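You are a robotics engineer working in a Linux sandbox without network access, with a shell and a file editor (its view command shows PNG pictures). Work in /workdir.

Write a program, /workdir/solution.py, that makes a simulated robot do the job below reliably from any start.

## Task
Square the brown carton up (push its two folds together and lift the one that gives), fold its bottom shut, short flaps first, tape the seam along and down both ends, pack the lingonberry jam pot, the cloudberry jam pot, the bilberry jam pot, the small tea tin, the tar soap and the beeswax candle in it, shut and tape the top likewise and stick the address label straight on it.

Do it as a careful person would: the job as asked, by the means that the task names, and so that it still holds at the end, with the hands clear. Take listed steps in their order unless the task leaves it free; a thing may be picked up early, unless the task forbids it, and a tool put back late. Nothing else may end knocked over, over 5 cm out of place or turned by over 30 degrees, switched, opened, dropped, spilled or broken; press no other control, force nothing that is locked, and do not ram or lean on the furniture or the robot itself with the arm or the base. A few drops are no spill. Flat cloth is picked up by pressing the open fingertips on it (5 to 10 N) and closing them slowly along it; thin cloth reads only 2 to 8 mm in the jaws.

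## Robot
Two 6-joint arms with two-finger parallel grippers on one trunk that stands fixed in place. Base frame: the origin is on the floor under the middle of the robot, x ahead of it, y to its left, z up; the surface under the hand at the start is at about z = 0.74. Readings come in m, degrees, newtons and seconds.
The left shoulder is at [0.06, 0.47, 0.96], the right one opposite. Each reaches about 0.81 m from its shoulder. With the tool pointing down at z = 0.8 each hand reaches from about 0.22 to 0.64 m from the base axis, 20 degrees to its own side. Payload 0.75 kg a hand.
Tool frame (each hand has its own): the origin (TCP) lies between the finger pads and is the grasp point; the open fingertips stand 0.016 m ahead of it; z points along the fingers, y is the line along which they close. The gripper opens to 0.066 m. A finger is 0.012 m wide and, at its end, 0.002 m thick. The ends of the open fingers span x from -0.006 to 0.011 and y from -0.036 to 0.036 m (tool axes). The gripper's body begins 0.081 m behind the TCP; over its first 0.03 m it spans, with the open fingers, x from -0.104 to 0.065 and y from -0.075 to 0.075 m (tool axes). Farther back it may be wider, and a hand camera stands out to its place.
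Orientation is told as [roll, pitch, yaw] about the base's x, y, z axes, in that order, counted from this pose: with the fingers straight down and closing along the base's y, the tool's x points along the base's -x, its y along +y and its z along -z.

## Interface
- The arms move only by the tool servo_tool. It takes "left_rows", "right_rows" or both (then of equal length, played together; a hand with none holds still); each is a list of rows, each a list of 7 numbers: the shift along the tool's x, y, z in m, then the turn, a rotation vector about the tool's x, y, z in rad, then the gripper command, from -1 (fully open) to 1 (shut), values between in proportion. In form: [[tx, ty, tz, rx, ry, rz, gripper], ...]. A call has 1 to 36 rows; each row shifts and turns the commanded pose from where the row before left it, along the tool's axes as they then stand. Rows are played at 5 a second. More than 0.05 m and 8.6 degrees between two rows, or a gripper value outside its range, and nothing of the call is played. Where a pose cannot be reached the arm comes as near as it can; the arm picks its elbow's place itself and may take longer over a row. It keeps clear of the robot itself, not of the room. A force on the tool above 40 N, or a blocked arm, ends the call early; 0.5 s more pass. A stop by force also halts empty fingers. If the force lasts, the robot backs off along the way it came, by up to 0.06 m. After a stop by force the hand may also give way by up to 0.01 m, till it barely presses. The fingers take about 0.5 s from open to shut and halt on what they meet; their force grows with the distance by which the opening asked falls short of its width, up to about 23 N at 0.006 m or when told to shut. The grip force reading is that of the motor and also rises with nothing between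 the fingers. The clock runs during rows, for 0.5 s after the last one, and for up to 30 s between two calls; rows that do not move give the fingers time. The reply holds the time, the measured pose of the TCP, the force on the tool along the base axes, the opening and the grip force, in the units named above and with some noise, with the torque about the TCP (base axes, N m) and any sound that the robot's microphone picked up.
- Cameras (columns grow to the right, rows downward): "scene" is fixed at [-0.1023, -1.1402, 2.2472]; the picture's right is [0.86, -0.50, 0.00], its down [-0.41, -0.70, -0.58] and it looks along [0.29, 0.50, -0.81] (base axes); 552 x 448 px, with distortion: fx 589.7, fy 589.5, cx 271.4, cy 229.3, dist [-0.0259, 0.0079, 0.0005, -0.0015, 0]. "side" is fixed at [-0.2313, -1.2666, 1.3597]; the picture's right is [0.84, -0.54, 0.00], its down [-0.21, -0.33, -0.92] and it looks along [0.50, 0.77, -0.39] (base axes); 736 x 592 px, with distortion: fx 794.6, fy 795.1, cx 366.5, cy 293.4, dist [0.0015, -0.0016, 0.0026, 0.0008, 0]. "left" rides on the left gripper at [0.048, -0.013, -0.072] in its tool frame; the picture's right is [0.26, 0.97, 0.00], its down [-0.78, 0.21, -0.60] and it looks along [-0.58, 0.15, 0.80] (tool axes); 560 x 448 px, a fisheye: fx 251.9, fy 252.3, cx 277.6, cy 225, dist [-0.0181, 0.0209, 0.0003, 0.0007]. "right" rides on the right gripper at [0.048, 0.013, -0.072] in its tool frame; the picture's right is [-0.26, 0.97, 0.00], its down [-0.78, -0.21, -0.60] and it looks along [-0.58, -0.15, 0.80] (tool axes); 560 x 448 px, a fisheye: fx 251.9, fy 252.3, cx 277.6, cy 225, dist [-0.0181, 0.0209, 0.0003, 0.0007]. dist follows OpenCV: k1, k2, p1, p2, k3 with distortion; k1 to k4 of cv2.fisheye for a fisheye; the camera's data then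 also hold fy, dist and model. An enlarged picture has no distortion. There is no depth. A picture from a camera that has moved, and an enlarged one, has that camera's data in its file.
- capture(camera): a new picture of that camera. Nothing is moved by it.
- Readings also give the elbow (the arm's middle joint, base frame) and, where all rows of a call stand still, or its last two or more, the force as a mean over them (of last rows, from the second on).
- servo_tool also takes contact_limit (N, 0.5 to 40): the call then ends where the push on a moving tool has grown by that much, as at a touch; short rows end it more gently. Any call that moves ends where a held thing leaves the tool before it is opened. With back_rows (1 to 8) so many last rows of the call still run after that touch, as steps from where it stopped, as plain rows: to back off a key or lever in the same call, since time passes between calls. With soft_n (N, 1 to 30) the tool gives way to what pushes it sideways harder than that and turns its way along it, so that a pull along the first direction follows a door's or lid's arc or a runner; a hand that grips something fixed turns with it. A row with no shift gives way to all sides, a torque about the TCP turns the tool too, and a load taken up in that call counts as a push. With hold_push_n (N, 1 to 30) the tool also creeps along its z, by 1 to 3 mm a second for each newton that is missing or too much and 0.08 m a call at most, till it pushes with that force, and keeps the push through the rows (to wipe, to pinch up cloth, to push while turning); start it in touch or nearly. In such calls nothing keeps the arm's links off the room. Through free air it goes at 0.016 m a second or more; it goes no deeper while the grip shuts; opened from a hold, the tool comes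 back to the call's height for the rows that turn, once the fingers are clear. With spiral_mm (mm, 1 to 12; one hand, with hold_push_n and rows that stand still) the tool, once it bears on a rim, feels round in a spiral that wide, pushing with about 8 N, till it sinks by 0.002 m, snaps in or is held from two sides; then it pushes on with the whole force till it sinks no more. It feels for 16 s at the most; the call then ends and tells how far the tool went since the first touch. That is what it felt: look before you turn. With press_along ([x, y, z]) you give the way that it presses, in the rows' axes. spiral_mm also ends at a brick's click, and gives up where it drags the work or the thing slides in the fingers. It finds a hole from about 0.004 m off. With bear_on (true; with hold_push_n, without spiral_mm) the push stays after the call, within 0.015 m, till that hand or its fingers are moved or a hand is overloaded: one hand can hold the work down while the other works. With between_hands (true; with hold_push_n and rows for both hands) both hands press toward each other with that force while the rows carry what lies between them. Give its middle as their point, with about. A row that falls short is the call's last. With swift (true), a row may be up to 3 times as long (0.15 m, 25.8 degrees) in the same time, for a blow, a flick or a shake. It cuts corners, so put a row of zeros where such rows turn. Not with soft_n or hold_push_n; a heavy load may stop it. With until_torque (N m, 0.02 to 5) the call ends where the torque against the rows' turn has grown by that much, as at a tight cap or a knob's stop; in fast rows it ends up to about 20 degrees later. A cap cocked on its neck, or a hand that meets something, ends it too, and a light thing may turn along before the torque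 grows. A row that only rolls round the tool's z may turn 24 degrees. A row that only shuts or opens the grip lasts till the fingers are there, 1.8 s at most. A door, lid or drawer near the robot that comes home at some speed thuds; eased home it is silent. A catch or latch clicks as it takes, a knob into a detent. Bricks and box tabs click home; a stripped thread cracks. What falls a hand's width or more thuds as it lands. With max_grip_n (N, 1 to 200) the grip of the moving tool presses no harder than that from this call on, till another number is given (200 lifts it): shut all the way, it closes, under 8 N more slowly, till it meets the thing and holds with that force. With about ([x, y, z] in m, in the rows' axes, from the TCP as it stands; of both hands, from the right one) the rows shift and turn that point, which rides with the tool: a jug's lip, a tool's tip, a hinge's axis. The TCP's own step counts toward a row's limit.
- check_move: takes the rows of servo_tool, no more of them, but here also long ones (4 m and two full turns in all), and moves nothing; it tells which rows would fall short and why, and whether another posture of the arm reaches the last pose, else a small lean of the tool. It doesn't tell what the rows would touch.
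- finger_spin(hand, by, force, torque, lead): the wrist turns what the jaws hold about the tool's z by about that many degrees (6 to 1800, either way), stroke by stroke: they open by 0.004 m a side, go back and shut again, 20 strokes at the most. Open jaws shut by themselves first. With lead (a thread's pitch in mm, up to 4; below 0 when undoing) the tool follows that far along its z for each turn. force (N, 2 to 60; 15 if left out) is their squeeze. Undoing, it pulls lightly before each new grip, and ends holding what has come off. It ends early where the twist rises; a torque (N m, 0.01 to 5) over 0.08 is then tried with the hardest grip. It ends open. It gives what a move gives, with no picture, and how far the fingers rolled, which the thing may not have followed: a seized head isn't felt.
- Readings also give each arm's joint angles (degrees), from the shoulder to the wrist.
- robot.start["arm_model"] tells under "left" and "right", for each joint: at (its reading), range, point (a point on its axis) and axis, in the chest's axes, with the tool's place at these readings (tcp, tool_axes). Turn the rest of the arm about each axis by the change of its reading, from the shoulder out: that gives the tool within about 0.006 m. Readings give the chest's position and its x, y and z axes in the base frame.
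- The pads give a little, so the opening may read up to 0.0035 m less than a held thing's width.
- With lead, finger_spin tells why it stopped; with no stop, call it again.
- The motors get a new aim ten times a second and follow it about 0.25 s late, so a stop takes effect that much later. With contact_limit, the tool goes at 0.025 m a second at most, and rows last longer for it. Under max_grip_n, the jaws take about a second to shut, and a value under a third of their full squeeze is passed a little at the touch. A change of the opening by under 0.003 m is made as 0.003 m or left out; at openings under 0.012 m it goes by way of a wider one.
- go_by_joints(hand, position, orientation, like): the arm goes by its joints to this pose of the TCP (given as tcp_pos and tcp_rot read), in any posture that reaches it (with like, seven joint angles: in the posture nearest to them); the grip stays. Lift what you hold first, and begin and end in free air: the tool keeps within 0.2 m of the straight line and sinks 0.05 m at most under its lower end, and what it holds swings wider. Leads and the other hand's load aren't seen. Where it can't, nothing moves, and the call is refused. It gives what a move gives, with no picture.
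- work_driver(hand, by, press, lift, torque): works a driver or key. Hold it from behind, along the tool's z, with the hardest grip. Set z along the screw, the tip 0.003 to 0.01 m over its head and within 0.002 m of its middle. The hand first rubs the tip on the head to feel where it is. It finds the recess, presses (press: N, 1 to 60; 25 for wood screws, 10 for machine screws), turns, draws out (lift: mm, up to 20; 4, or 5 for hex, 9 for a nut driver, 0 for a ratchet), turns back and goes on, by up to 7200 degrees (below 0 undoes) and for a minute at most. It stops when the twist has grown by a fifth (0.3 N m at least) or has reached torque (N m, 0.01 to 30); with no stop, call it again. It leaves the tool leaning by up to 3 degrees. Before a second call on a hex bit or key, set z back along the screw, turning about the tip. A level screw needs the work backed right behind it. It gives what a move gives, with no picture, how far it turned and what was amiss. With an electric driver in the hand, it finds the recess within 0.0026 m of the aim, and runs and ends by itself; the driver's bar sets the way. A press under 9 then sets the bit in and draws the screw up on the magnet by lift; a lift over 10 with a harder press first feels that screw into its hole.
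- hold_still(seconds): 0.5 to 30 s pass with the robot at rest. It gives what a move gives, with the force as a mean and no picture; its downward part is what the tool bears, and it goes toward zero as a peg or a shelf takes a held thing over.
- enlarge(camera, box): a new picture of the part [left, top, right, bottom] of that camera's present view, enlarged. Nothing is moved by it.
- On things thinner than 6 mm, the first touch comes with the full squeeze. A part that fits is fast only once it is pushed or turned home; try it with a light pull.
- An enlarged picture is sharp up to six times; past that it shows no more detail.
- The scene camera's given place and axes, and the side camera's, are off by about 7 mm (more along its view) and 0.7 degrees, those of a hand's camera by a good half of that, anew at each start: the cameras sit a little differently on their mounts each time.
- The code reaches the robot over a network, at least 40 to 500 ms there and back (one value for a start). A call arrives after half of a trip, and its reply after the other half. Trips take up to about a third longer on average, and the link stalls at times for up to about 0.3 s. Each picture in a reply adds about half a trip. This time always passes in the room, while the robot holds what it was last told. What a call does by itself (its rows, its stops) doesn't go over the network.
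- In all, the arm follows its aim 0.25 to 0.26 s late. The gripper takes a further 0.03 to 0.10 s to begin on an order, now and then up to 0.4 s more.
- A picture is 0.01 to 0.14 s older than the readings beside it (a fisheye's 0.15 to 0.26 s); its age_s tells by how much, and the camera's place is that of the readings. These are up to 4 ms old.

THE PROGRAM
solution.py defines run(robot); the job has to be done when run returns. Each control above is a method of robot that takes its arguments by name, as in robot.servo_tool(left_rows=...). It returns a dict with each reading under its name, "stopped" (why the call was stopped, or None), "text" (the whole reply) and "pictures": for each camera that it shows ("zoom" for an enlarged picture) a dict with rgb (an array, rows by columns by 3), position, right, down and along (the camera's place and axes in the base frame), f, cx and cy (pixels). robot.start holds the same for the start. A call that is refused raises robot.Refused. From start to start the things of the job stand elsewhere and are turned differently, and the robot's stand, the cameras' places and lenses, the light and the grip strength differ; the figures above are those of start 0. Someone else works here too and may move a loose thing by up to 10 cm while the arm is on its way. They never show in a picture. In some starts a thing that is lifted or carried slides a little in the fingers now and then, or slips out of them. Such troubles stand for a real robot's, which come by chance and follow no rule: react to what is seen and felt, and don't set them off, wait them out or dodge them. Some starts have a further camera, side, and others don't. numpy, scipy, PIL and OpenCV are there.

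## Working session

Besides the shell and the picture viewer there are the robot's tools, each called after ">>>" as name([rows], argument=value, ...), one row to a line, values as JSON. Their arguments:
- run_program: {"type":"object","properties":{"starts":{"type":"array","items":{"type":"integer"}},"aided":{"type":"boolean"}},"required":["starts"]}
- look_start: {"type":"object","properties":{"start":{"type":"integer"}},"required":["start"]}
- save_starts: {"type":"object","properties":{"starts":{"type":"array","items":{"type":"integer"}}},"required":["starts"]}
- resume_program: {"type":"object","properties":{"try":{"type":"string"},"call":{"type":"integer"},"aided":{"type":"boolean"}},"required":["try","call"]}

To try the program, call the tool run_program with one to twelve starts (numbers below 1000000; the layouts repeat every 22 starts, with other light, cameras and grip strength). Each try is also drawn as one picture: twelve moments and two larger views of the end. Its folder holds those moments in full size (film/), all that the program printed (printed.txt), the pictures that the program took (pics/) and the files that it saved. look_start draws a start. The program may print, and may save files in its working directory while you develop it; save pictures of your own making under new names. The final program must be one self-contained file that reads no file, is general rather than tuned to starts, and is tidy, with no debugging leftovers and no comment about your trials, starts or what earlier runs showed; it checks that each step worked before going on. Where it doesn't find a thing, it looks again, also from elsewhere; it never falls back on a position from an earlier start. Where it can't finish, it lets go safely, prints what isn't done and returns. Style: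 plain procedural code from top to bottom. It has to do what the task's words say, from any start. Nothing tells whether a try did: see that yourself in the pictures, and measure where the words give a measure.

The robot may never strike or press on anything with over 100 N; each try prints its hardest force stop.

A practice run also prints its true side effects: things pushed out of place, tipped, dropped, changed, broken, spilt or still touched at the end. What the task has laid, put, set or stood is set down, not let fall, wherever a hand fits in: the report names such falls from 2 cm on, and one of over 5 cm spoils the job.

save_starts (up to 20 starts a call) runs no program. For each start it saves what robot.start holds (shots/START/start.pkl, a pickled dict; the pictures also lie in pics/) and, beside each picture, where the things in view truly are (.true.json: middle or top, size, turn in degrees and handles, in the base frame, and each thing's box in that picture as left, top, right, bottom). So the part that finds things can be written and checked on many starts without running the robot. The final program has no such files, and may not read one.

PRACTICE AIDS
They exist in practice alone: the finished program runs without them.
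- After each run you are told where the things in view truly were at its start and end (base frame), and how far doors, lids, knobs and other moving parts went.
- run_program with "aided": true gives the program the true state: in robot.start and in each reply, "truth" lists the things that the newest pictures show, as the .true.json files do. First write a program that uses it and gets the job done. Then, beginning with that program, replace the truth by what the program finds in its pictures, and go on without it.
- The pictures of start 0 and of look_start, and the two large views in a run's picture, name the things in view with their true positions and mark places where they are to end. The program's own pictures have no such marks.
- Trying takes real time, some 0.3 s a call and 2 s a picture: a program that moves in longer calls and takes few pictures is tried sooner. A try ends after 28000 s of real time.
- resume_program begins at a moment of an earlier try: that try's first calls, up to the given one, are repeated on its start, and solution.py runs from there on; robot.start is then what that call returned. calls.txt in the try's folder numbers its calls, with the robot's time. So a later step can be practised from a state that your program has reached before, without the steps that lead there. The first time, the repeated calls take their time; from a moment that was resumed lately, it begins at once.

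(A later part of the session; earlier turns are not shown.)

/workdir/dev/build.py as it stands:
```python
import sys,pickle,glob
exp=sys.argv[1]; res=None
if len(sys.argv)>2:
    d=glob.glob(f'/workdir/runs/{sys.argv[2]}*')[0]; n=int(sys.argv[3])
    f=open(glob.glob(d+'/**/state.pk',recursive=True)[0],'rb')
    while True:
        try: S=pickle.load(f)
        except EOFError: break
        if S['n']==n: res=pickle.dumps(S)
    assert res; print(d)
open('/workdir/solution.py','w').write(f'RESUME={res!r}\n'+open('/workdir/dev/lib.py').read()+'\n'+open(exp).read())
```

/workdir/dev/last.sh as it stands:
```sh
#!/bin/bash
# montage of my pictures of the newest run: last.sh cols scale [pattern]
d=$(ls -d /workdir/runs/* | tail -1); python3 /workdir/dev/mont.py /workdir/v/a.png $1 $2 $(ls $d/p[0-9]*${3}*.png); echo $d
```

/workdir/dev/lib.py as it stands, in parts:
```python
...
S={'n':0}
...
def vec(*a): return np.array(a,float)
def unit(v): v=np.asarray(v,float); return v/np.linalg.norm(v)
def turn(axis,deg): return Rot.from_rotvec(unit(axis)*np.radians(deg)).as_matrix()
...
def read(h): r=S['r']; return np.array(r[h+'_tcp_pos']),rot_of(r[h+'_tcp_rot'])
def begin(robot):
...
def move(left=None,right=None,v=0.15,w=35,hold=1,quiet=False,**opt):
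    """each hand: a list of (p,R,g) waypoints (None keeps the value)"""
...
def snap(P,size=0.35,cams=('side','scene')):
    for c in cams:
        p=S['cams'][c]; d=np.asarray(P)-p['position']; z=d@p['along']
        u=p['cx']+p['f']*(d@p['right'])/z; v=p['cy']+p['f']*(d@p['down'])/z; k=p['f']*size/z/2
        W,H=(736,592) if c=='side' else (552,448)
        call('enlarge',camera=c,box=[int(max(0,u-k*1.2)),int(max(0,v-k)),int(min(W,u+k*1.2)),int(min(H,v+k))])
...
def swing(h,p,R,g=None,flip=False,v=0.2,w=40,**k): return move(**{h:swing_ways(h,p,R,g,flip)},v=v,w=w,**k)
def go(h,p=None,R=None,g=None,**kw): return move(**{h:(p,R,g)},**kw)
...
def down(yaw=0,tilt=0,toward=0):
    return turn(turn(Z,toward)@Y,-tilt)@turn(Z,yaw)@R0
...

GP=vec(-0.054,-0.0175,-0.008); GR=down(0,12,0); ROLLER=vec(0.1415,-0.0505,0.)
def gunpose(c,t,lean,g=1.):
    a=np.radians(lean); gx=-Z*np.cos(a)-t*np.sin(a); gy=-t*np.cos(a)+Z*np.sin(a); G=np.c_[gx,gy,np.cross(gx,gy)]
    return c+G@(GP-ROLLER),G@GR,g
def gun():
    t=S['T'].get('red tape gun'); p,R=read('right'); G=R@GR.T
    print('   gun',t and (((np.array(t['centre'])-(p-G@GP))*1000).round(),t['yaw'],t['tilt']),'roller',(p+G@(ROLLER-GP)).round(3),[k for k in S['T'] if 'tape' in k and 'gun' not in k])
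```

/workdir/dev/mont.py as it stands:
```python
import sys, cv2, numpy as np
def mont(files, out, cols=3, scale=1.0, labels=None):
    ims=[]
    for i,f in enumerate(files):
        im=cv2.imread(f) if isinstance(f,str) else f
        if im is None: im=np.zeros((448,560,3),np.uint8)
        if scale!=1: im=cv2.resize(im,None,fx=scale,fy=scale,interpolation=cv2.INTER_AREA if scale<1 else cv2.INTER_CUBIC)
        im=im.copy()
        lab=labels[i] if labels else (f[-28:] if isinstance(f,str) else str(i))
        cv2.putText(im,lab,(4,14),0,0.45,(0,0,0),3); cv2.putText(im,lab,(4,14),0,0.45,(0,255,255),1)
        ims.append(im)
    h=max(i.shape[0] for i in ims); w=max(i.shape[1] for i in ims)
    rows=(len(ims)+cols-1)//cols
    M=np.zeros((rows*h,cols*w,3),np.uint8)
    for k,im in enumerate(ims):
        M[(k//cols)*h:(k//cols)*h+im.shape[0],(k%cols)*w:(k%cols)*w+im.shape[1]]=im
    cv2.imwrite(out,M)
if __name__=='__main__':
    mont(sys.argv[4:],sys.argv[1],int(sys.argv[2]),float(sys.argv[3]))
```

>>> run_program(starts=[11], aided=true)

```text
start 11: the program ran to its end; ended at 44 s after 35 calls; force stops 0; side effects: parcel left is still touched; parcel gun is still touched; picture: runs/031_start11/film.png
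truly, at the start (base frame, m): brown carton middle [0.463, -0.125, 0.742], turned -96.0 degrees; lingonberry jam pot middle [0.582, 0.04, 0.771], turned -177.0 degrees; brown carton inside top [0.422, -0.121, 0.818], turned -96.0 degrees; cloudberry jam pot middle [0.36, 0.078, 0.771], turned 178.0 degrees; bilberry jam pot middle [0.352, 0.171, 0.771], turned 70.0 degrees; small tea tin middle [0.45, 0.185, 0.774], turned -1.0 degrees; tar soap middle [0.494, 0.282, 0.753], turned -86.0 degrees; beeswax candle middle [0.452, 0.042, 0.769], turned -46.0 degrees; address label middle [0.625, 0.159, 0.815], turned -93.0 degrees; brown carton left bottom flap middle [0.384, -0.087, 0.748], turned to 0.0 degrees (shut 90.0, open 0.0); brown carton front bottom flap middle [0.378, -0.117, 0.742], turned to 0.0 degrees (shut 90.0, open 0.0); brown carton left wall middle [0.466, -0.095, 0.748], turned to 2.0 degrees (shut 90.0, open 0.0); brown carton back bottom flap middle [0.363, -0.266, 0.751], turned to 0.0 degrees (shut 90.0, open 0.0); brown carton right bottom flap middle [0.364, -0.296, 0.744], turned to -0.0 degrees (shut 90.0, open 0.0); brown carton back wall middle [0.449, -0.274, 0.751], turned to 178.0 degrees (shut 90.0, open 0.0); brown carton right wall middle [0.446, -0.304, 0.744], turned to 2.0 degrees (shut 90.0, open 0.0)
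truly, at the end (base frame, m): brown carton middle [0.468, -0.133, 0.742], turned -96.0 degrees; lingonberry jam pot middle [0.582, 0.04, 0.771], turned -177.0 degrees; brown carton inside top [0.427, -0.129, 0.818], turned -96.0 degrees; cloudberry jam pot middle [0.36, 0.078, 0.771], turned 178.0 degrees; bilberry jam pot middle [0.352, 0.171, 0.771], turned 70.0 degrees; small tea tin middle [0.45, 0.185, 0.774], turned -1.0 degrees; tar soap middle [0.494, 0.282, 0.753], turned -86.0 degrees; beeswax candle middle [0.452, 0.042, 0.769], turned -46.0 degrees; address label middle [0.625, 0.159, 0.815], turned -93.0 degrees; brown carton front bottom flap middle [0.383, -0.124, 0.742], turned to 0.0 degrees (shut 90.0, open 0.0); brown carton left bottom flap middle [0.389, -0.095, 0.748], turned to 0.0 degrees (shut 90.0, open 0.0); brown carton left wall middle [0.471, -0.103, 0.748], turned to 2.0 degrees (shut 90.0, open 0.0); red tape gun middle [0.485, -0.292, 0.905], turned 157.0 degrees; brown carton left top flap middle [0.553, -0.111, 0.748], turned to 0.0 degrees (shut 90.0, open 0.0); brown carton front top flap middle [0.554, -0.142, 0.742], turned to 0.0 degrees (shut 90.0, open 0.0); brown carton back bottom flap middle [0.368, -0.273, 0.751], turned to 0.4 degrees (shut 90.0, open 0.0)
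truly, parts that move: brown carton left bottom flap turns from 90 (shut) to 0 (open) degrees: 0 at the start, 0 to 0 on the way, 0 at the end; brown carton front bottom flap turns from 90 (shut) to 0 (open) degrees: 0 at the start, 0 to 0 on the way, 0 at the end; brown carton left wall turns from 90 (shut) to 0 (open) degrees: 2 at the start, 2 to 2 on the way, 2 at the end; brown carton back bottom flap turns from 90 (shut) to 0 (open) degrees: 0 at the start, 0 to 0.4 on the way, 0.4 at the end; brown carton right bottom flap turns from 90 (shut) to 0 (open) degrees: -0 at the start, -0 to -0 on the way, -0 at the end; brown carton back wall turns from 90 (shut) to 0 (open) degrees: 178 at the start, 178 to 178 on the way, 178 at the end; brown carton right wall turns from 90 (shut) to 0 (open) degrees: 2 at the start, 2 to 2 on the way, 2 at the end; brown carton right top flap turns from 90 (shut) to 0 (open) degrees: -0 at the start, -0 to -0 on the way, -0 at the end
0217 j [ -6  13 118   0  40   4]
   gun (array([  1.,   1., -24.]), -11.0, 26) roller [ 0.628 -0.583  0.846] []
[8] r p [ 0.444 -0.515  0.944] e [ -5   2 -17] [1.2 2.5 0.2] F [  2   0 -10] gap 0.0217 j [ -7   3 109   0  58   4]
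[9] r p [ 0.482 -0.304  1.014] e [-2 -2 -6] [-0.2  1.4  0.1] F [-9  0 -2] gap 0.0217 j [ -4  20 103  80  84  38]
   gun (array([ 1., 25., -1.]), 56.0, 110) roller [ 0.513 -0.312  0.818] []
[12] l p [ 0.419 -0.119  0.828] e [-1  1  0] [0.8 0.1 0.1] F [-9 15  3] gap 0.0 j [58 55 54  1 32 -3]
[13] l p [ 0.424 -0.126  0.778] e [ 4 -6 21] [-1.2 -1.1 -0.1] F [-9 13 16] gap 0.0 j [58 62 53  2 24 -4]
[14] r p [ 0.484 -0.303  0.975] e [ 0 -1  0] [0.1 1.2 0.2] F [ 1 -1  0] gap 0.0217 j [ -4  25 104  81  83  32]
   gun (array([ 0., 24.,  0.]), 55.0, 110) roller [ 0.515 -0.31   0.78 ] []
[15] r p [ 0.484 -0.301  0.955] e [0 1 3] [0.5 0.7 0. ] F [-1  0  3] gap 0.0217 j [ -4  28 105  82  83  28]
   gun (array([ 0., 24.,  0.]), 55.0, 111) roller [ 0.518 -0.308  0.76 ] []
[17] r p [ 0.447 -0.3    0.953] e [3 2 1] [ 1.2 -0.5  0.3] F [ 9  0 -2] gap 0.0217 j [ -4  24 115  83  83  21]
   gun (array([ 1., 24.,  1.]), 55.0, 112) roller [ 0.484 -0.303  0.758] []
[19] r p [ 0.406 -0.3    0.952] e [2 2 0] [ 1.2 -0.2  0.4] F [ 8  0 -3] gap 0.0217 j [ -4  18 124  83  82  17]
   gun (array([ 1., 25.,  1.]), 55.0, 112) roller [ 0.443 -0.304  0.757] []
[21] r p [ 0.366 -0.3    0.952] e [2 2 0] [ 1.1 -0.1  0.3] F [ 8 -1 -5] gap 0.0217 j [ -5  14 133  83  82  13]
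   gun (array([ 1., 25.,  2.]), 55.0, 112) roller [ 0.402 -0.304  0.757] []
[24] r p [ 0.363 -0.302  1.002] e [-1  1 -8] [0.4 2.4 0.1] F [  2   1 -12] gap 0.0217 j [ -5   4 131  81  83  27]
   gun (array([ 1., 23.,  0.]), 57.0, 111) roller [ 0.391 -0.308  0.806] []
[27] r p [ 0.432 -0.303  1.008] e [-1 -1 -3] [-0.1  0.7 -0.2] F [-8  1 -3] gap 0.0217 j [ -4  15 113  78  86  53]
   gun (array([-0., 23., -0.]), 96.0, 113) roller [ 0.396 -0.311  0.812] []
[29] r p [ 0.498 -0.303  0.985] e [ 0 -1 -3] [ 0.   0.3 -0.4] F [-10   1  -2] gap 0.0217 j [-4 30 94 77 90 76]
   gun (array([-2., 16., -3.]), 141.0, 106) roller [ 0.399 -0.31   0.813] []
[31] r p [ 0.549 -0.301  0.939] e [-2  1 -5] [-0.1 -0.4  0.1] F [-13   1  -1] gap 0.0217 j [-3 46 74 76 94 98]
   gun (array([-4., 16., -2.]), 157.0, 104) roller [ 0.399 -0.31   0.809] []
[33] r p [ 0.511 -0.3    0.959] e [  0   3 -15] [0.5 1.2 0.4] F [ 14  -1 -10] gap 0.0217 j [-3 38 86 76 94 96]
   gun (array([-4., 15., -1.]), 157.0, 104) roller [ 0.358 -0.308  0.833] []
```

```bash
cd /workdir && dev/last.sh 4 0.55
```

```text
/workdir/runs/031_start11
```

View /workdir/v/a.png

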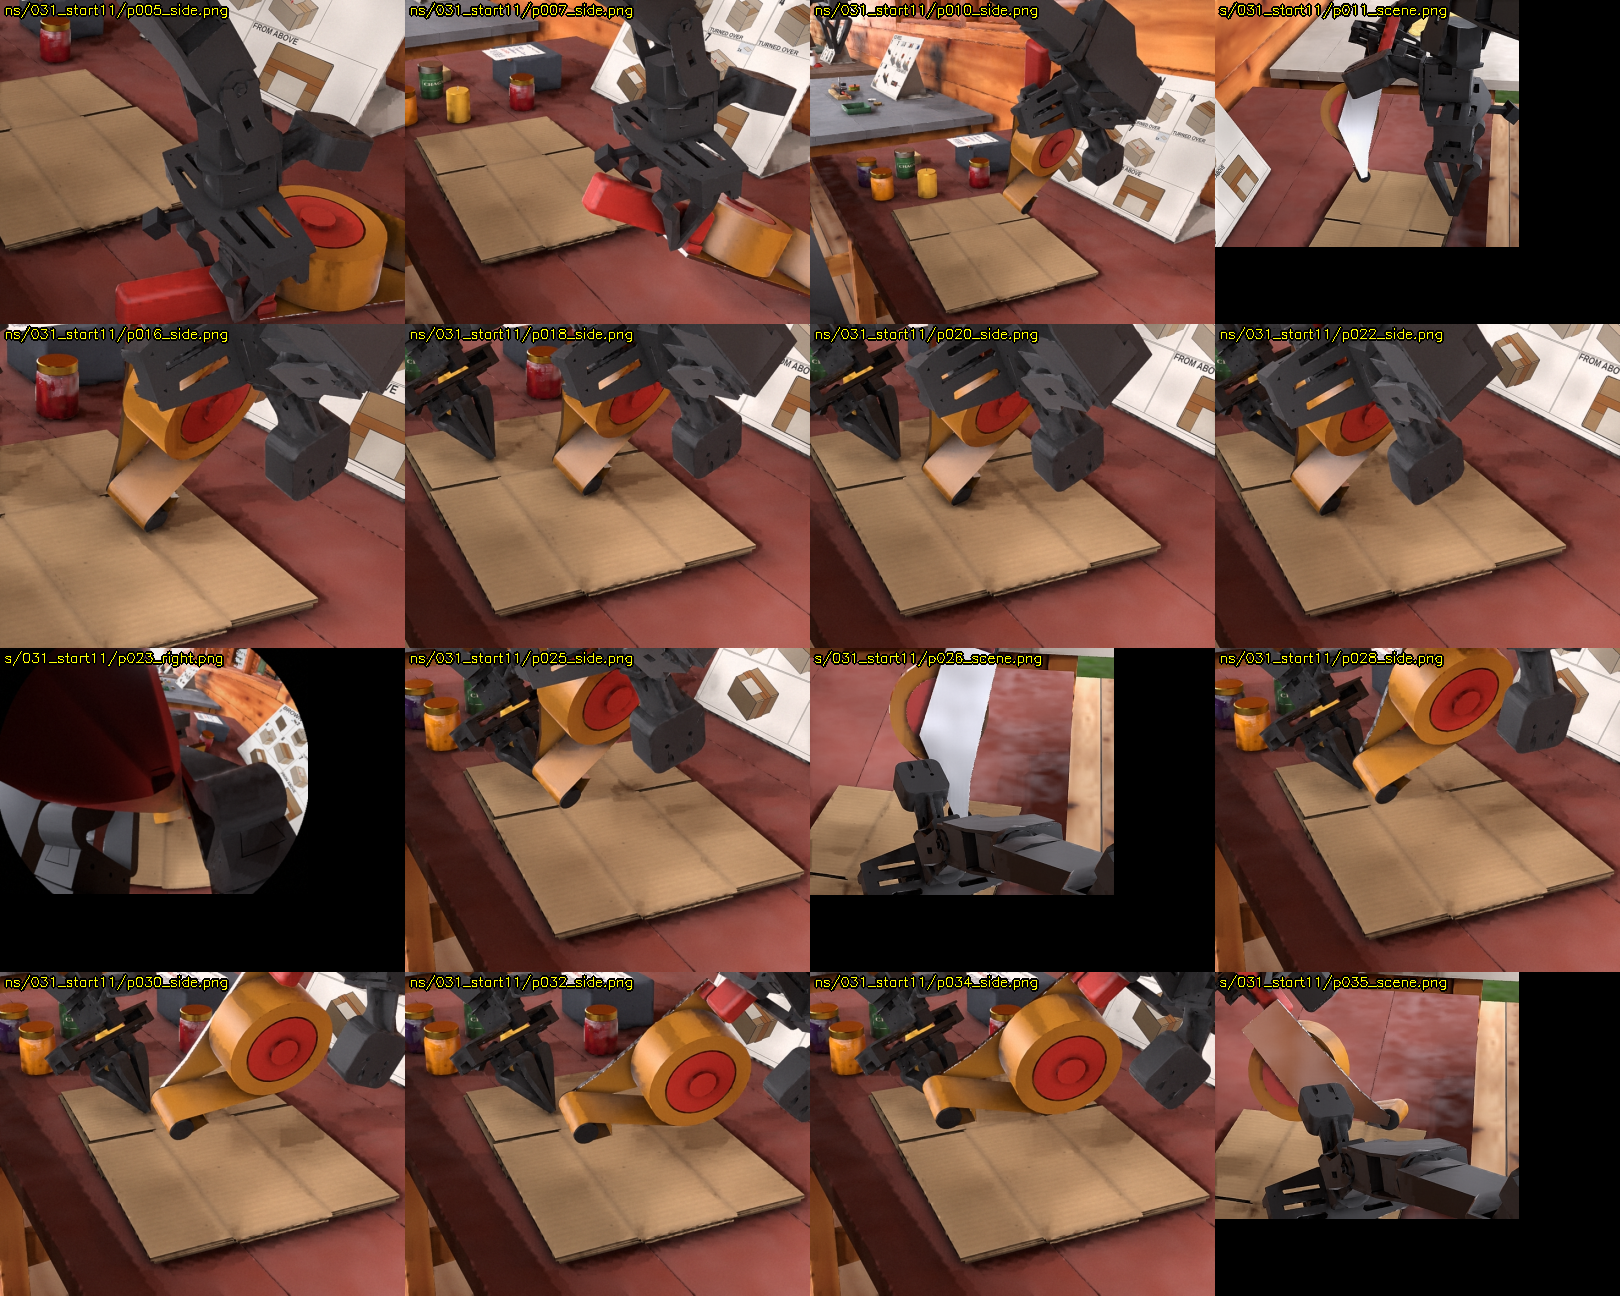

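```bash
cd /workdir
sed -i 's/GR=down(0,12,0)/GR0=down(0,12,0); GR=down(0,36,0)/' dev/lib.py
cat > dev/e.py <<'E'
def run(robot):
    begin(robot)
    q=vec(0.52,-0.31,0.753+0.012); t=-X
    swing('right',*gunpose(q+0.06*Z,t,20),w=30); snap(q+0.15*Z,0.5,['side']); gun()
    L=vec(0.42,-0.12,0.753+0.016); RL=down(-60,40,-60)
    go('left',L+0.06*Z,RL,1.); go('left',L-0.012*Z,v=0.05)
    go('right',*gunpose(q+0.015*Z,t,20),v=0.04); gun()
    go('right',*gunpose(q-0.014*Z,t,20),v=0.02); snap(q+0.05*Z,0.25,['side']); gun()
    for k in (1,2,3):
        go('right',*gunpose(q-0.014*Z+0.04*k*t,t,20),v=0.04); snap(q+0.03*Z+0.06*t,0.3,['side']); gun()
    q=q+0.12*t
    go('right',*gunpose(q+0.05*Z,t,20),v=0.04); snap(q+0.05*Z,0.3); gun()
    for l in (0,-20,-40):
        move(right=[gunpose(q+0.05*Z,t,l+10),gunpose(q+0.05*Z,t,l)],v=0.06); snap(q+0.05*Z,0.3,['side']); gun()
    go('right',*gunpose(q+0.08*Z+0.04*t,t,-40),v=0.04); snap(q+0.05*Z,0.3); gun()
E
python3 dev/build.py dev/e.py 031 8 && python3 dev/dry.py 11 | grep -v gun
```

```text
/workdir/runs/031_start11
dry ok 33
```

>>> resume_program(try="031_start11", call=8, aided=true)

```text
start 11: the program ran to its end; ended at 44 s after 25 calls; force stops 0; side effects: parcel left is still touched; parcel gun is still touched; picture: runs/032_start11/film.png
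truly, at the start (base frame, m): brown carton middle [0.463, -0.125, 0.742], turned -96.0 degrees; lingonberry jam pot middle [0.582, 0.04, 0.771], turned -177.0 degrees; brown carton inside top [0.422, -0.121, 0.818], turned -96.0 degrees; cloudberry jam pot middle [0.36, 0.078, 0.771], turned 178.0 degrees; bilberry jam pot middle [0.352, 0.171, 0.771], turned 70.0 degrees; small tea tin middle [0.45, 0.185, 0.774], turned -1.0 degrees; tar soap middle [0.494, 0.282, 0.753], turned -86.0 degrees; beeswax candle middle [0.452, 0.042, 0.769], turned -46.0 degrees; address label middle [0.625, 0.159, 0.815], turned -93.0 degrees; brown carton left bottom flap middle [0.384, -0.087, 0.748], turned to 0.0 degrees (shut 90.0, open 0.0); brown carton front bottom flap middle [0.378, -0.117, 0.742], turned to 0.0 degrees (shut 90.0, open 0.0); brown carton left wall middle [0.466, -0.095, 0.748], turned to 2.0 degrees (shut 90.0, open 0.0); brown carton back bottom flap middle [0.363, -0.266, 0.751], turned to 0.0 degrees (shut 90.0, open 0.0); brown carton right bottom flap middle [0.364, -0.296, 0.744], turned to -0.0 degrees (shut 90.0, open 0.0); brown carton back wall middle [0.449, -0.274, 0.751], turned to 178.0 degrees (shut 90.0, open 0.0); brown carton right wall middle [0.446, -0.304, 0.744], turned to 2.0 degrees (shut 90.0, open 0.0)
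truly, at the end (base frame, m): brown carton middle [0.468, -0.133, 0.742], turned -96.0 degrees; lingonberry jam pot middle [0.582, 0.04, 0.771], turned -177.0 degrees; brown carton inside top [0.426, -0.128, 0.818], turned -96.0 degrees; cloudberry jam pot middle [0.36, 0.078, 0.771], turned 178.0 degrees; bilberry jam pot middle [0.352, 0.171, 0.771], turned 70.0 degrees; small tea tin middle [0.45, 0.185, 0.774], turned -1.0 degrees; tar soap middle [0.494, 0.282, 0.753], turned -86.0 degrees; beeswax candle middle [0.452, 0.042, 0.769], turned -46.0 degrees; address label middle [0.625, 0.159, 0.815], turned -93.0 degrees; brown carton front bottom flap middle [0.382, -0.124, 0.742], turned to 0.0 degrees (shut 90.0, open 0.0); brown carton left bottom flap middle [0.389, -0.094, 0.748], turned to 0.0 degrees (shut 90.0, open 0.0); brown carton left wall middle [0.471, -0.103, 0.748], turned to 2.0 degrees (shut 90.0, open 0.0); red tape gun middle [0.486, -0.312, 0.901], turned -179.0 degrees; brown carton left top flap middle [0.553, -0.111, 0.748], turned to 0.0 degrees (shut 90.0, open 0.0); brown carton front top flap middle [0.554, -0.141, 0.742], turned to 0.0 degrees (shut 90.0, open 0.0); brown carton back bottom flap middle [0.367, -0.273, 0.751], turned to 0.0 degrees (shut 90.0, open 0.0)
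truly, parts that move: brown carton left bottom flap turns from 90 (shut) to 0 (open) degrees: 0 at the start, 0 to 0 on the way, 0 at the end; brown carton front bottom flap turns from 90 (shut) to 0 (open) degrees: 0 at the start, 0 to 0 on the way, 0 at the end; brown carton left wall turns from 90 (shut) to 0 (open) degrees: 2 at the start, 2 to 2 on the way, 2 at the end; brown carton back bottom flap turns from 90 (shut) to 0 (open) degrees: 0 at the start, 0 to 0 on the way, 0 at the end; brown carton right bottom flap turns from 90 (shut) to 0 (open) degrees: -0 at the start, -0 to -0 on the way, -0 at the end; brown carton back wall turns from 90 (shut) to 0 (open) degrees: 178 at the start, 178 to 178 on the way, 178 at the end; brown carton right wall turns from 90 (shut) to 0 (open) degrees: 2 at the start, 2 to 2 on the way, 2 at the end; brown carton right top flap turns from 90 (shut) to 0 (open) degrees: -0 at the start, -0 to -0 on the way, -0 at the end
[9] r p [ 0.482 -0.304  1.014] e [-2 -2 -6] [ 0.1  1.4 -0.3] F [-10   0  -5] gap 0.0217 j [  1  10 104  62  66  54]
   gun (array([ 0.,  1., -4.]), -3.0, 88) roller [ 0.513 -0.312  0.818] []
[11] l p [ 0.419 -0.119  0.829] e [-1  1  0] [ 0.8  0.2 -0. ] F [-10  16   2] gap 0.0 j [58 55 54  2 32 -3]
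[12] l p [ 0.424 -0.126  0.778] e [ 4 -6 21] [-1.2 -1.  -0.1] F [-8 12 16] gap 0.0 j [58 62 52  2 24 -4]
[13] r p [ 0.483 -0.303  0.975] e [-1 -1  0] [ 0.4  1.1 -0.3] F [ 1 -1  0] gap 0.0217 j [  1  13 108  66  63  47]
   gun (array([ 1.,  0., -3.]), -1.0, 88) roller [ 0.515 -0.309  0.78 ] []
[14] r p [ 0.489 -0.3    0.961] e [ 5  2 15] [ 1.7 -1.8 -0.1] F [ 1 -2 12] gap 0.0217 j [  1  15 109  70  61  40]
   gun (array([ 0.,  1., -2.]), 2.0, 89) roller [ 0.531 -0.302  0.767] []
[16] r p [ 0.45  -0.301  0.953] e [6 1 7] [ 0.9 -2.8  1.1] F [ 8 -1  6] gap 0.022 j [  1  10 118  71  60  34]
   gun (array([4., 1., 3.]), 2.0, 89) roller [ 0.496 -0.305  0.76 ] []
[18] r p [ 0.411 -0.302  0.953] e [7 0 7] [ 1.  -2.9  1. ] F [ 7 -1  5] gap 0.022 j [  1   4 127  73  59  31]
   gun (array([5., 1., 3.]), 2.0, 89) roller [ 0.457 -0.306  0.76 ] []
[20] r p [ 0.37  -0.301  0.953] e [6 1 7] [ 0.9 -2.8  1. ] F [ 8 -1  6] gap 0.022 j [  1  -2 135  74  58  29]
   gun (array([4., 1., 3.]), 2.0, 89) roller [ 0.416 -0.305  0.76 ] []
[22] r p [ 0.363 -0.303  1.   ] e [ -1  -1 -10] [ 0.4  2.3 -0.4] F [  3   1 -11] gap 0.0217 j [  1 -10 131  65  63  48]
   gun (array([ 2.,  1., -2.]), 3.0, 90) roller [ 0.391 -0.31   0.804] []
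[25] r p [ 0.43  -0.301  1.006] e [-3  1 -4] [ 0.2  0.5 -0.2] F [-9  2 -5] gap 0.0217 j [  1   8 107  57  75  70]
   gun (array([ 1., -1., -2.]), 24.0, 90) roller [ 0.395 -0.309  0.811] []
[27] r p [ 0.497 -0.301  0.983] e [ 0  1 -4] [0.2 0.1 0.1] F [-11   1  -3] gap 0.0217 j [ 1 29 81 54 90 91]
   gun (array([-0., -3., -2.]), -179.0, 91) roller [ 0.399 -0.308  0.811] []
[29] r p [ 0.55  -0.3    0.937] e [-1  2 -7] [ 0.4 -0.2  0.5] F [-18   0  -3] gap 0.0217 j [  1  53  51  58 105 112]
   gun (array([-3., -4., -4.]), -178.0, 91) roller [ 0.4   -0.309  0.808] []
[31] r p [ 0.512 -0.301  0.957] e [  1   1 -16] [0.5 1.6 0.4] F [19  0 -8] gap 0.0217 j [  1  43  66  57 103 109]
   gun (array([-3., -3., -4.]), -179.0, 91) roller [ 0.358 -0.309  0.833] []
```

```bash
cd /workdir && dev/last.sh 4 0.55
```

```text
/workdir/runs/032_start11
```

View /workdir/v/a.png

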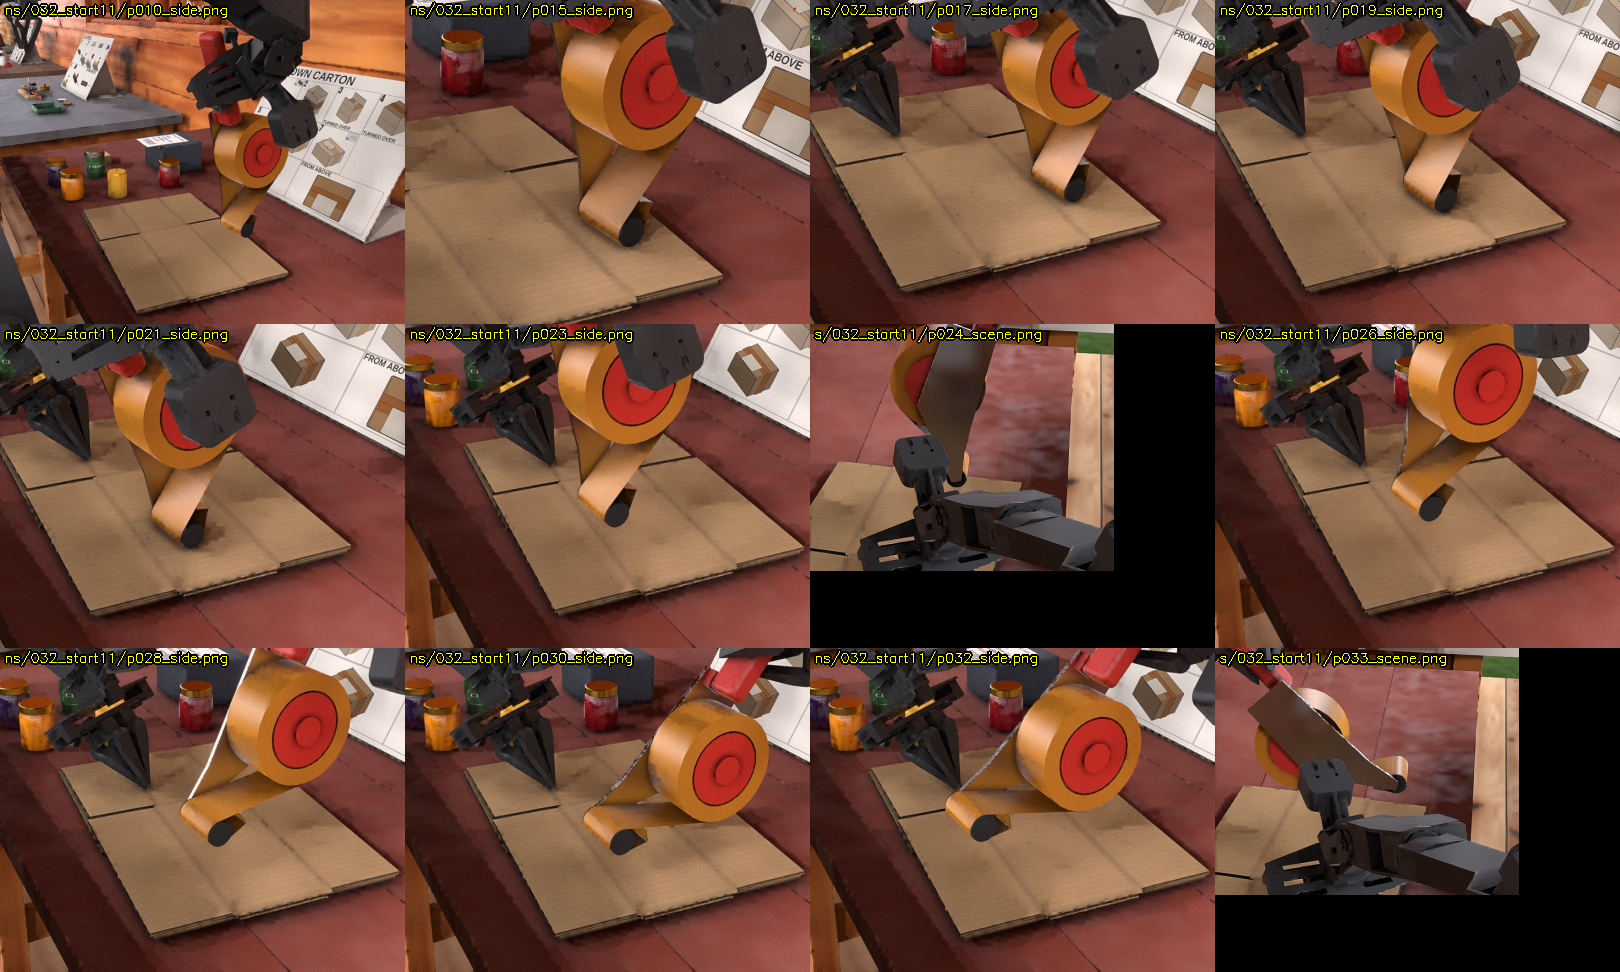

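```bash
cd /workdir && cat > dev/e.py <<'E'
def run(robot):
    begin(robot)
    t=turn(Z,-6)@-X; c=vec(0.466,-0.095,0.750+0.012)
    go('left',vec(0.33,0.1,1.0))
    swing('right',*gunpose(c+0.09*Z-0.1*Y,t,20),w=30)
    for lean in (20,55,-15):
        q=c-0.005*t
        go('right',*gunpose(q+0.05*Z,t,lean),v=0.1)
        go('right',*gunpose(q-0.014*Z,t,lean),v=0.03,hold=5); gun()
        go('right',*gunpose(q-0.014*Z+0.06*t,t,lean),v=0.03); snap(q+0.03*Z+0.03*t,0.25,['side']); gun()
        go('right',*gunpose(q+0.05*Z+0.06*t,t,lean),v=0.04); snap(q+0.03*Z+0.03*t,0.25); gun()
E
python3 dev/build.py dev/e.py 031 8 && python3 dev/dry.py 11 | grep -v gun
```

```text
/workdir/runs/031_start11
   BAD track right reach 0.299..0.376 min [ 43   3 114  73  13 -65] max [ 57   8 132 187  30  66]
dry ABORT at 17
[]
[('run', 182), ('go', 125), ('move', 43), ('track', 164)]
```

```bash
cd /workdir && sed -i 's/for lean in (20,55,-15)/for lean in (20,40,-15)/' dev/e.py && python3 dev/build.py dev/e.py 031 8 && V=1 python3 dev/dry.py 11 | grep -v gun
```

```text
/workdir/runs/031_start11
[9] l p [0.33 0.1  1.  ] e [0 0 0] [-0.  0.  0.] F [ 1 -2  1] gap 0.066 j [54 21 73  0 87 54]
[10] r p [ 0.431 -0.183  1.047] e [0 0 0] [ 0.  0. -0.] F [  2   0 -10] gap 0.0217 j [ 23   0 110  62  44  71]
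[11] r p [ 0.436 -0.084  1.007] e [0 0 0] [0. 0. 0.] F [  2   0 -10] gap 0.0217 j [ 36  12 102  65  31  74]
[12] r p [ 0.436 -0.084  0.943] e [0 0 0] [0. 0. 0.] F [  2   0 -10] gap 0.0217 j [ 36  18 107  84  28  52]
[13] r p [ 0.376 -0.078  0.943] e [0 0 0] [0. 0. 0.] F [  2   0 -10] gap 0.0217 j [ 42  11 118  95  23  44]
[15] r p [ 0.376 -0.078  1.007] e [0 0 0] [0. 0. 0.] F [  2   0 -10] gap 0.0217 j [ 42   5 112  68  25  73]
[18] r p [ 0.372 -0.077  0.983] e [0 0 0] [-0. -0. -0.] F [  2   0 -10] gap 0.0217 j [ 47   5 122 133  14  -5]
[19] r p [ 0.372 -0.077  0.919] e [0 0 0] [ 0.  0. -0.] F [  2   0 -10] gap 0.0217 j [ 47  14 125 154  24 -28]
   BAD track right reach 0.298..0.326 min [ 48   9 125 156  24 -43] max [ 56  13 132 175  25 -28]
dry ABORT at 19
[]
[('run', 184), ('go', 125), ('move', 43), ('track', 164)]
```

```bash
cd /workdir && sed -i 's/for lean in (20,40,-15)/for lean in (20,33,-15)/' dev/e.py && python3 dev/build.py dev/e.py 031 8 && python3 dev/dry.py 11 | grep -v gun
```

```text
/workdir/runs/031_start11
dry ok 31
```

>>> resume_program(try="031_start11", call=8, aided=true)

```text
start 11: the program ran to its end; ended at 53 s after 23 calls; force stops 0; side effects: parcel gun is still touched; picture: runs/033_start11/film.png
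truly, at the start (base frame, m): brown carton middle [0.463, -0.125, 0.742], turned -96.0 degrees; lingonberry jam pot middle [0.582, 0.04, 0.771], turned -177.0 degrees; brown carton inside top [0.422, -0.121, 0.818], turned -96.0 degrees; cloudberry jam pot middle [0.36, 0.078, 0.771], turned 178.0 degrees; bilberry jam pot middle [0.352, 0.171, 0.771], turned 70.0 degrees; small tea tin middle [0.45, 0.185, 0.774], turned -1.0 degrees; tar soap middle [0.494, 0.282, 0.753], turned -86.0 degrees; beeswax candle middle [0.452, 0.042, 0.769], turned -46.0 degrees; address label middle [0.625, 0.159, 0.815], turned -93.0 degrees; brown carton left bottom flap middle [0.384, -0.087, 0.748], turned to 0.0 degrees (shut 90.0, open 0.0); brown carton front bottom flap middle [0.378, -0.117, 0.742], turned to 0.0 degrees (shut 90.0, open 0.0); brown carton left wall middle [0.466, -0.095, 0.748], turned to 2.0 degrees (shut 90.0, open 0.0); brown carton back bottom flap middle [0.363, -0.266, 0.751], turned to 0.0 degrees (shut 90.0, open 0.0); brown carton right bottom flap middle [0.364, -0.296, 0.744], turned to -0.0 degrees (shut 90.0, open 0.0); brown carton back wall middle [0.449, -0.274, 0.751], turned to 178.0 degrees (shut 90.0, open 0.0); brown carton right wall middle [0.446, -0.304, 0.744], turned to 2.0 degrees (shut 90.0, open 0.0)
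truly, at the end (base frame, m): brown carton middle [0.463, -0.125, 0.742], turned -96.0 degrees; lingonberry jam pot middle [0.582, 0.04, 0.771], turned -177.0 degrees; brown carton inside top [0.422, -0.121, 0.818], turned -96.0 degrees; cloudberry jam pot middle [0.36, 0.078, 0.771], turned 178.0 degrees; bilberry jam pot middle [0.352, 0.171, 0.771], turned 70.0 degrees; small tea tin middle [0.45, 0.185, 0.774], turned -1.0 degrees; tar soap middle [0.494, 0.282, 0.753], turned -86.0 degrees; beeswax candle middle [0.452, 0.042, 0.769], turned -46.0 degrees; address label middle [0.625, 0.159, 0.815], turned -93.0 degrees; red tape gun middle [0.489, -0.103, 0.909], turned -176.0 degrees; brown carton left wall middle [0.466, -0.095, 0.748], turned to 2.0 degrees (shut 90.0, open 0.0); brown carton left top flap middle [0.548, -0.103, 0.748], turned to 0.0 degrees (shut 90.0, open 0.0); brown carton front top flap middle [0.549, -0.134, 0.742], turned to 0.0 degrees (shut 90.0, open 0.0); brown carton left bottom flap middle [0.384, -0.087, 0.748], turned to 0.4 degrees (shut 90.0, open 0.0); brown carton front bottom flap middle [0.378, -0.117, 0.742], turned to -0.0 degrees (shut 90.0, open 0.0); brown carton back wall middle [0.449, -0.274, 0.751], turned to 178.0 degrees (shut 90.0, open 0.0)
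truly, parts that move: brown carton left bottom flap turns from 90 (shut) to 0 (open) degrees: 0 at the start, 0 to 0.4 on the way, 0.4 at the end; brown carton front bottom flap turns from 90 (shut) to 0 (open) degrees: 0 at the start, 0 to 0 on the way, -0 at the end; brown carton left wall turns from 90 (shut) to 0 (open) degrees: 2 at the start, 2 to 2 on the way, 2 at the end; brown carton back bottom flap turns from 90 (shut) to 0 (open) degrees: 0 at the start, 0 to 0 on the way, 0 at the end; brown carton right bottom flap turns from 90 (shut) to 0 (open) degrees: -0 at the start, -0 to -0 on the way, -0 at the end; brown carton back wall turns from 90 (shut) to 0 (open) degrees: 178 at the start, 178 to 178 on the way, 178 at the end; brown carton right wall turns from 90 (shut) to 0 (open) degrees: 2 at the start, 2 to 2 on the way, 2 at the end; brown carton right top flap turns from 90 (shut) to 0 (open) degrees: -0 at the start, -0 to -0 on the way, -0 at the end
[9] l p [0.329 0.104 0.998] e [-1  4 -1] [ 0.3  0.2 -0.1] F [-6 10 -3] gap 0.066 j [54 20 74  0 87 53]
[10] r p [ 0.429 -0.186  1.041] e [-2 -3 -6] [-0.4  1.6  0.1] F [-8 -4 -4] gap 0.0217 j [ 22   0 111  62  45  72]
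[11] r p [ 0.434 -0.088  1.001] e [-3 -4 -6] [-0.6  1.4  0.1] F [-7 -6 -3] gap 0.0217 j [ 35  12 103  65  32  74]
[12] r p [ 0.439 -0.081  0.959] e [ 2  3 16] [ 1.4 -1.   0.3] F [ 0 -1  9] gap 0.0217 j [ 36  17 107  84  29  53]
   gun (array([-0., -1., -2.]), -8.0, 88) roller [ 0.477 -0.087  0.764] []
[13] r p [ 0.383 -0.076  0.951] e [7 2 8] [ 0.1 -2.4  1.1] F [7 5 5] gap 0.022 j [ 42  11 116  94  23  43]
   gun (array([ 4., -1.,  3.]), -6.0, 88) roller [ 0.426 -0.086  0.758] []
[15] r p [ 0.377 -0.08   0.987] e [  1  -2 -20] [-1.5  2.5 -0.6] F [  2   2 -11] gap 0.0217 j [ 42   6 113  68  25  74]
   gun (array([ 1., -0., -3.]), -10.0, 88) roller [ 0.404 -0.097  0.791] []
[18] r p [ 0.395 -0.079  0.993] e [ 2  0 -1] [ 0.5  1.6 -1. ] F [ 2  0 -1] gap 0.0217 j [ 43   6 115  92  17  41]
[19] r p [ 0.395 -0.077  0.938] e [2 2 8] [ 0.3 -1.5  0.3] F [0 1 5] gap 0.0217 j [ 43  13 120 127  21   2]
   gun (array([4., 1., 3.]), -4.0, 90) roller [ 0.478 -0.092  0.758] []
[20] r p [ 0.337 -0.071  0.932] e [3 2 2] [-0.4 -2.   0.9] F [ 8  6 -3] gap 0.0217 j [ 51   9 127 150  20 -18]
   gun (array([ 6., -0.,  6.]), -6.0, 88) roller [ 0.421 -0.087  0.753] []
[22] r p [ 0.333 -0.075  0.976] e [ -1  -2 -18] [-1.2  2.1 -0.6] F [ 4  2 -8] gap 0.0217 j [ 51   2 124 113  10  23]
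   gun (array([3., 1., 0.]), -8.0, 88) roller [ 0.403 -0.096  0.792] []
[25] r p [ 0.555 -0.096  0.986] e [ 1  1 -7] [-0.5  0.4 -0.1] F [-18  -7  -5] gap 0.0217 j [ 23  44  52  55  72 114]
[26] r p [ 0.555 -0.094  0.936] e [1 3 8] [ 0.7  1.7 -1.5] F [2 0 5] gap 0.0217 j [ 23  47  58  59  67 108]
   gun (array([-4., -5., -2.]), -179.0, 88) roller [ 0.467 -0.089  0.759] []
[27] r p [ 0.496 -0.09   0.922] e [ 2  0 -7] [ 0.   4.  -2.1] F [14  5 -1] gap 0.0226 j [ 26  38  78  64  60 101]
   gun (array([-9., -3.,  0.]), 180.0, 88) roller [ 0.401 -0.086  0.747] []
[29] r p [ 0.495 -0.09   0.967] e [  1   0 -25] [-1.2  2.1  0.2] F [  4   2 -11] gap 0.0217 j [ 26  34  74  58  64 107]
   gun (array([-6., -4., -1.]), -176.0, 87) roller [ 0.405 -0.093  0.79 ] []
```

```bash
cd /workdir && dev/last.sh 4 0.55
```

```text
/workdir/runs/033_start11
```

View /workdir/v/a.png

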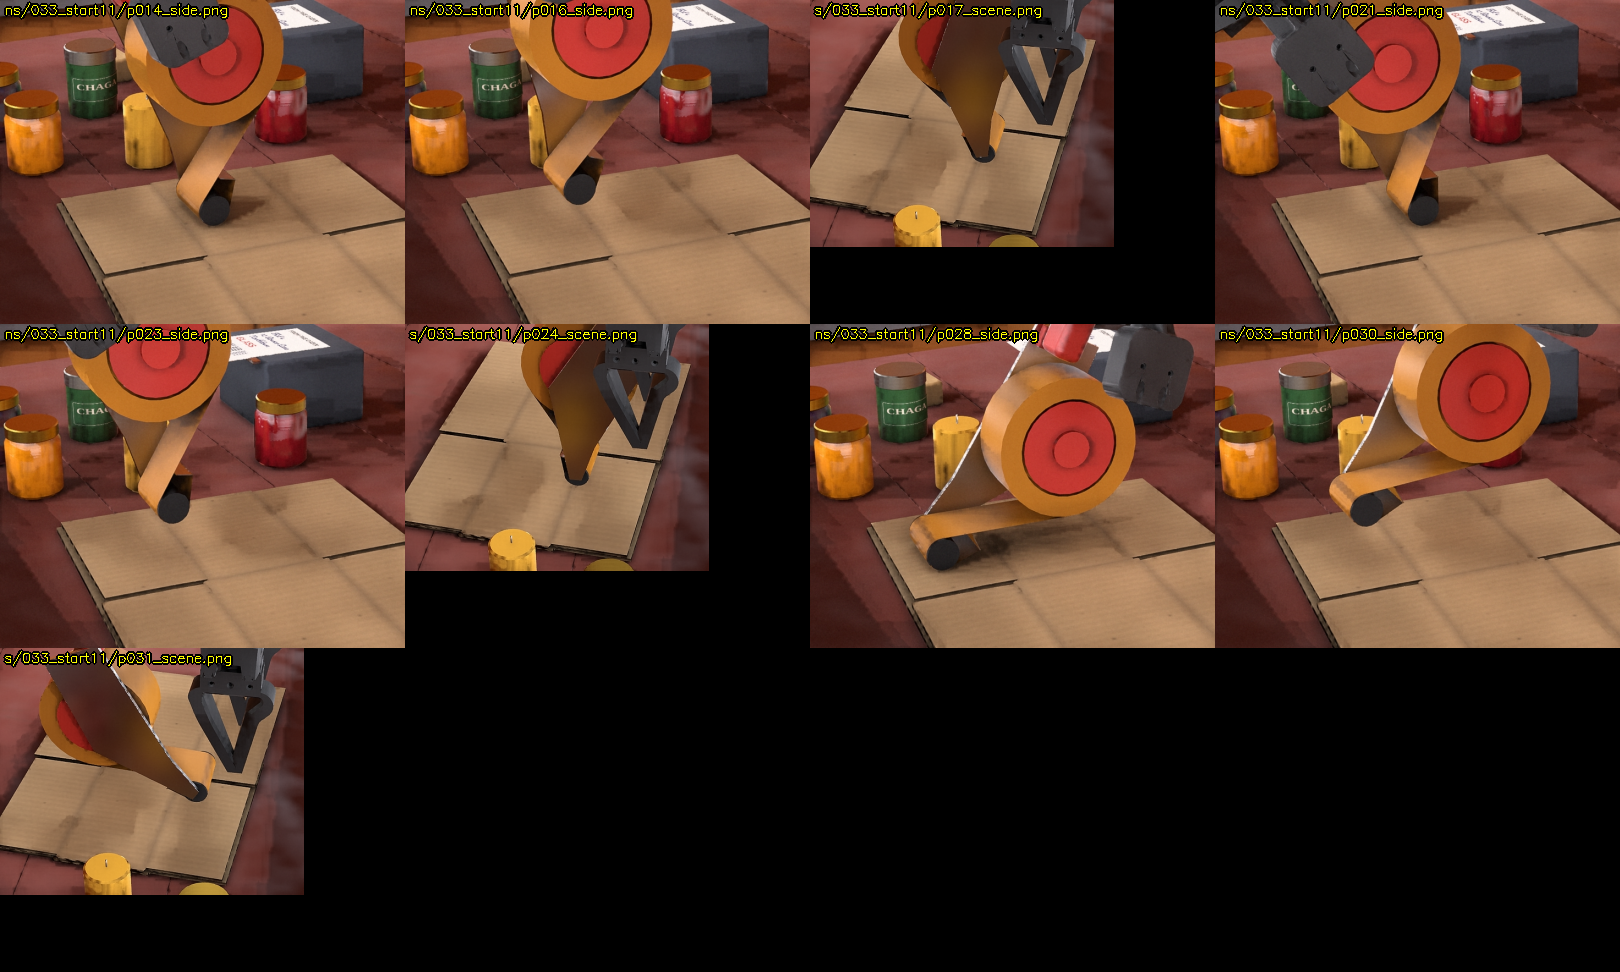

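```bash
cd /workdir
cat > dev/e.py <<'E'
def run(robot):
    begin(robot)
    p=vec(0.47,-0.36,0.90); k=0
    def pic():
        q,R=read('right'); snap(q-0.07*R[:,2],0.3,['side']); np.save('pose%03d.npy'%S['n'],np.c_[R,q])
    for yaw in range(-140,161,30):
        go('right',p,down(yaw),v=0.2,w=40,quiet=True,hold=2); pic()
    go('right',p,down(20),quiet=True)
    d=unit(S['cams']['side']['position']-p)
    for tilt,az,yaw in ((45,-120,0),(45,-120,-60),(60,-100,30),(60,60,0),(70,60,60)):
        try: swing('right',p+vec(-0.08,0.0,0.0)*(az<0),down(yaw,tilt,az),quiet=True,hold=2); pic()
        except SystemExit: pass
E
python3 dev/build.py dev/e.py && python3 dev/dry.py 11; cat dev/geo.py
```

```text
dry ok 33
import numpy as np, cv2, json, glob, pickle
from scipy.spatial.transform import Rotation as Rot
def cam_axes(p): return np.array([p['right'],p['down'],p['along']],float)
def project(p,X):
    d=(np.atleast_2d(X)-np.array(p['position']))@cam_axes(p).T
    fy=p.get('fy',p['f'])
    if p.get('model')=='fisheye':
        r=np.hypot(d[:,0],d[:,1])+1e-12; th=np.arctan2(r,d[:,2]); k=p['dist']
        td=th*(1+k[0]*th**2+k[1]*th**4+k[2]*th**6+k[3]*th**8)
        x,y=d[:,0]*td/r,d[:,1]*td/r
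    else:
        x,y=d[:,0]/d[:,2],d[:,1]/d[:,2]
        if p.get('model')=='radial':
            k=p['dist']; r2=x*x+y*y; s=1+k[0]*r2+k[1]*r2*r2
            x,y=x*s+2*k[2]*x*y+k[3]*(r2+2*x*x), y*s+k[2]*(r2+2*y*y)+2*k[3]*x*y
    return np.c_[p['cx']+p['f']*x,p['cy']+fy*y]
def rays(p,uv):
    uv=np.atleast_2d(uv).astype(float)
    x=(uv[:,0]-p['cx'])/p['f']; y=(uv[:,1]-p['cy'])/p.get('fy',p['f'])
    if p.get('model')=='fisheye':
        td=np.hypot(x,y)+1e-12; th=td.copy(); k=p['dist']
        for _ in range(8): th=td/(1+k[0]*th**2+k[1]*th**4+k[2]*th**6+k[3]*th**8)
        d=np.c_[x/td*np.sin(th),y/td*np.sin(th),np.cos(th)]
    else:
        if p.get('model')=='radial':
            k=p['dist']; x0,y0=x,y
            for _ in range(6):
                r2=x*x+y*y; s=1+k[0]*r2+k[1]*r2*r2
                x,y=(x0-2*k[2]*x*y-k[3]*(r2+2*x*x))/s,(y0-k[2]*(r2+2*y*y)-2*k[3]*x*y)/s
        d=np.c_[x,y,np.ones_like(x)]; d/=np.linalg.norm(d,axis=1)[:,None]
    return d@cam_axes(p)
def on_plane(p,uv,z):
    d=rays(p,uv); o=np.array(p['position'])
    return o+d*((z-o[2])/d[:,2])[:,None]
def topview(p,x0,x1,y0,y1,z,res):
    xs=np.arange(x1,x0,-res); ys=np.arange(y1,y0,-res)
    X,Y=np.meshgrid(xs,ys,indexing='ij')
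    uv=project(p,np.c_[X.ravel(),Y.ravel(),np.full(X.size,z)]).reshape(X.shape+(2,)).astype(np.float32)
    return cv2.remap(p['rgb'],uv[...,0],uv[...,1],cv2.INTER_LINEAR)
def load(f):
    p=json.load(open(f[:-4]+'.json')); p['rgb']=cv2.imread(f)[...,::-1].copy(); return p
def truth(s):
    T={}
    for f in glob.glob(f'/workdir/shots/{s}/pics/*.true.json'):
        for t in json.load(open(f))['things']: T.setdefault(t['name'],t)
    return T
```

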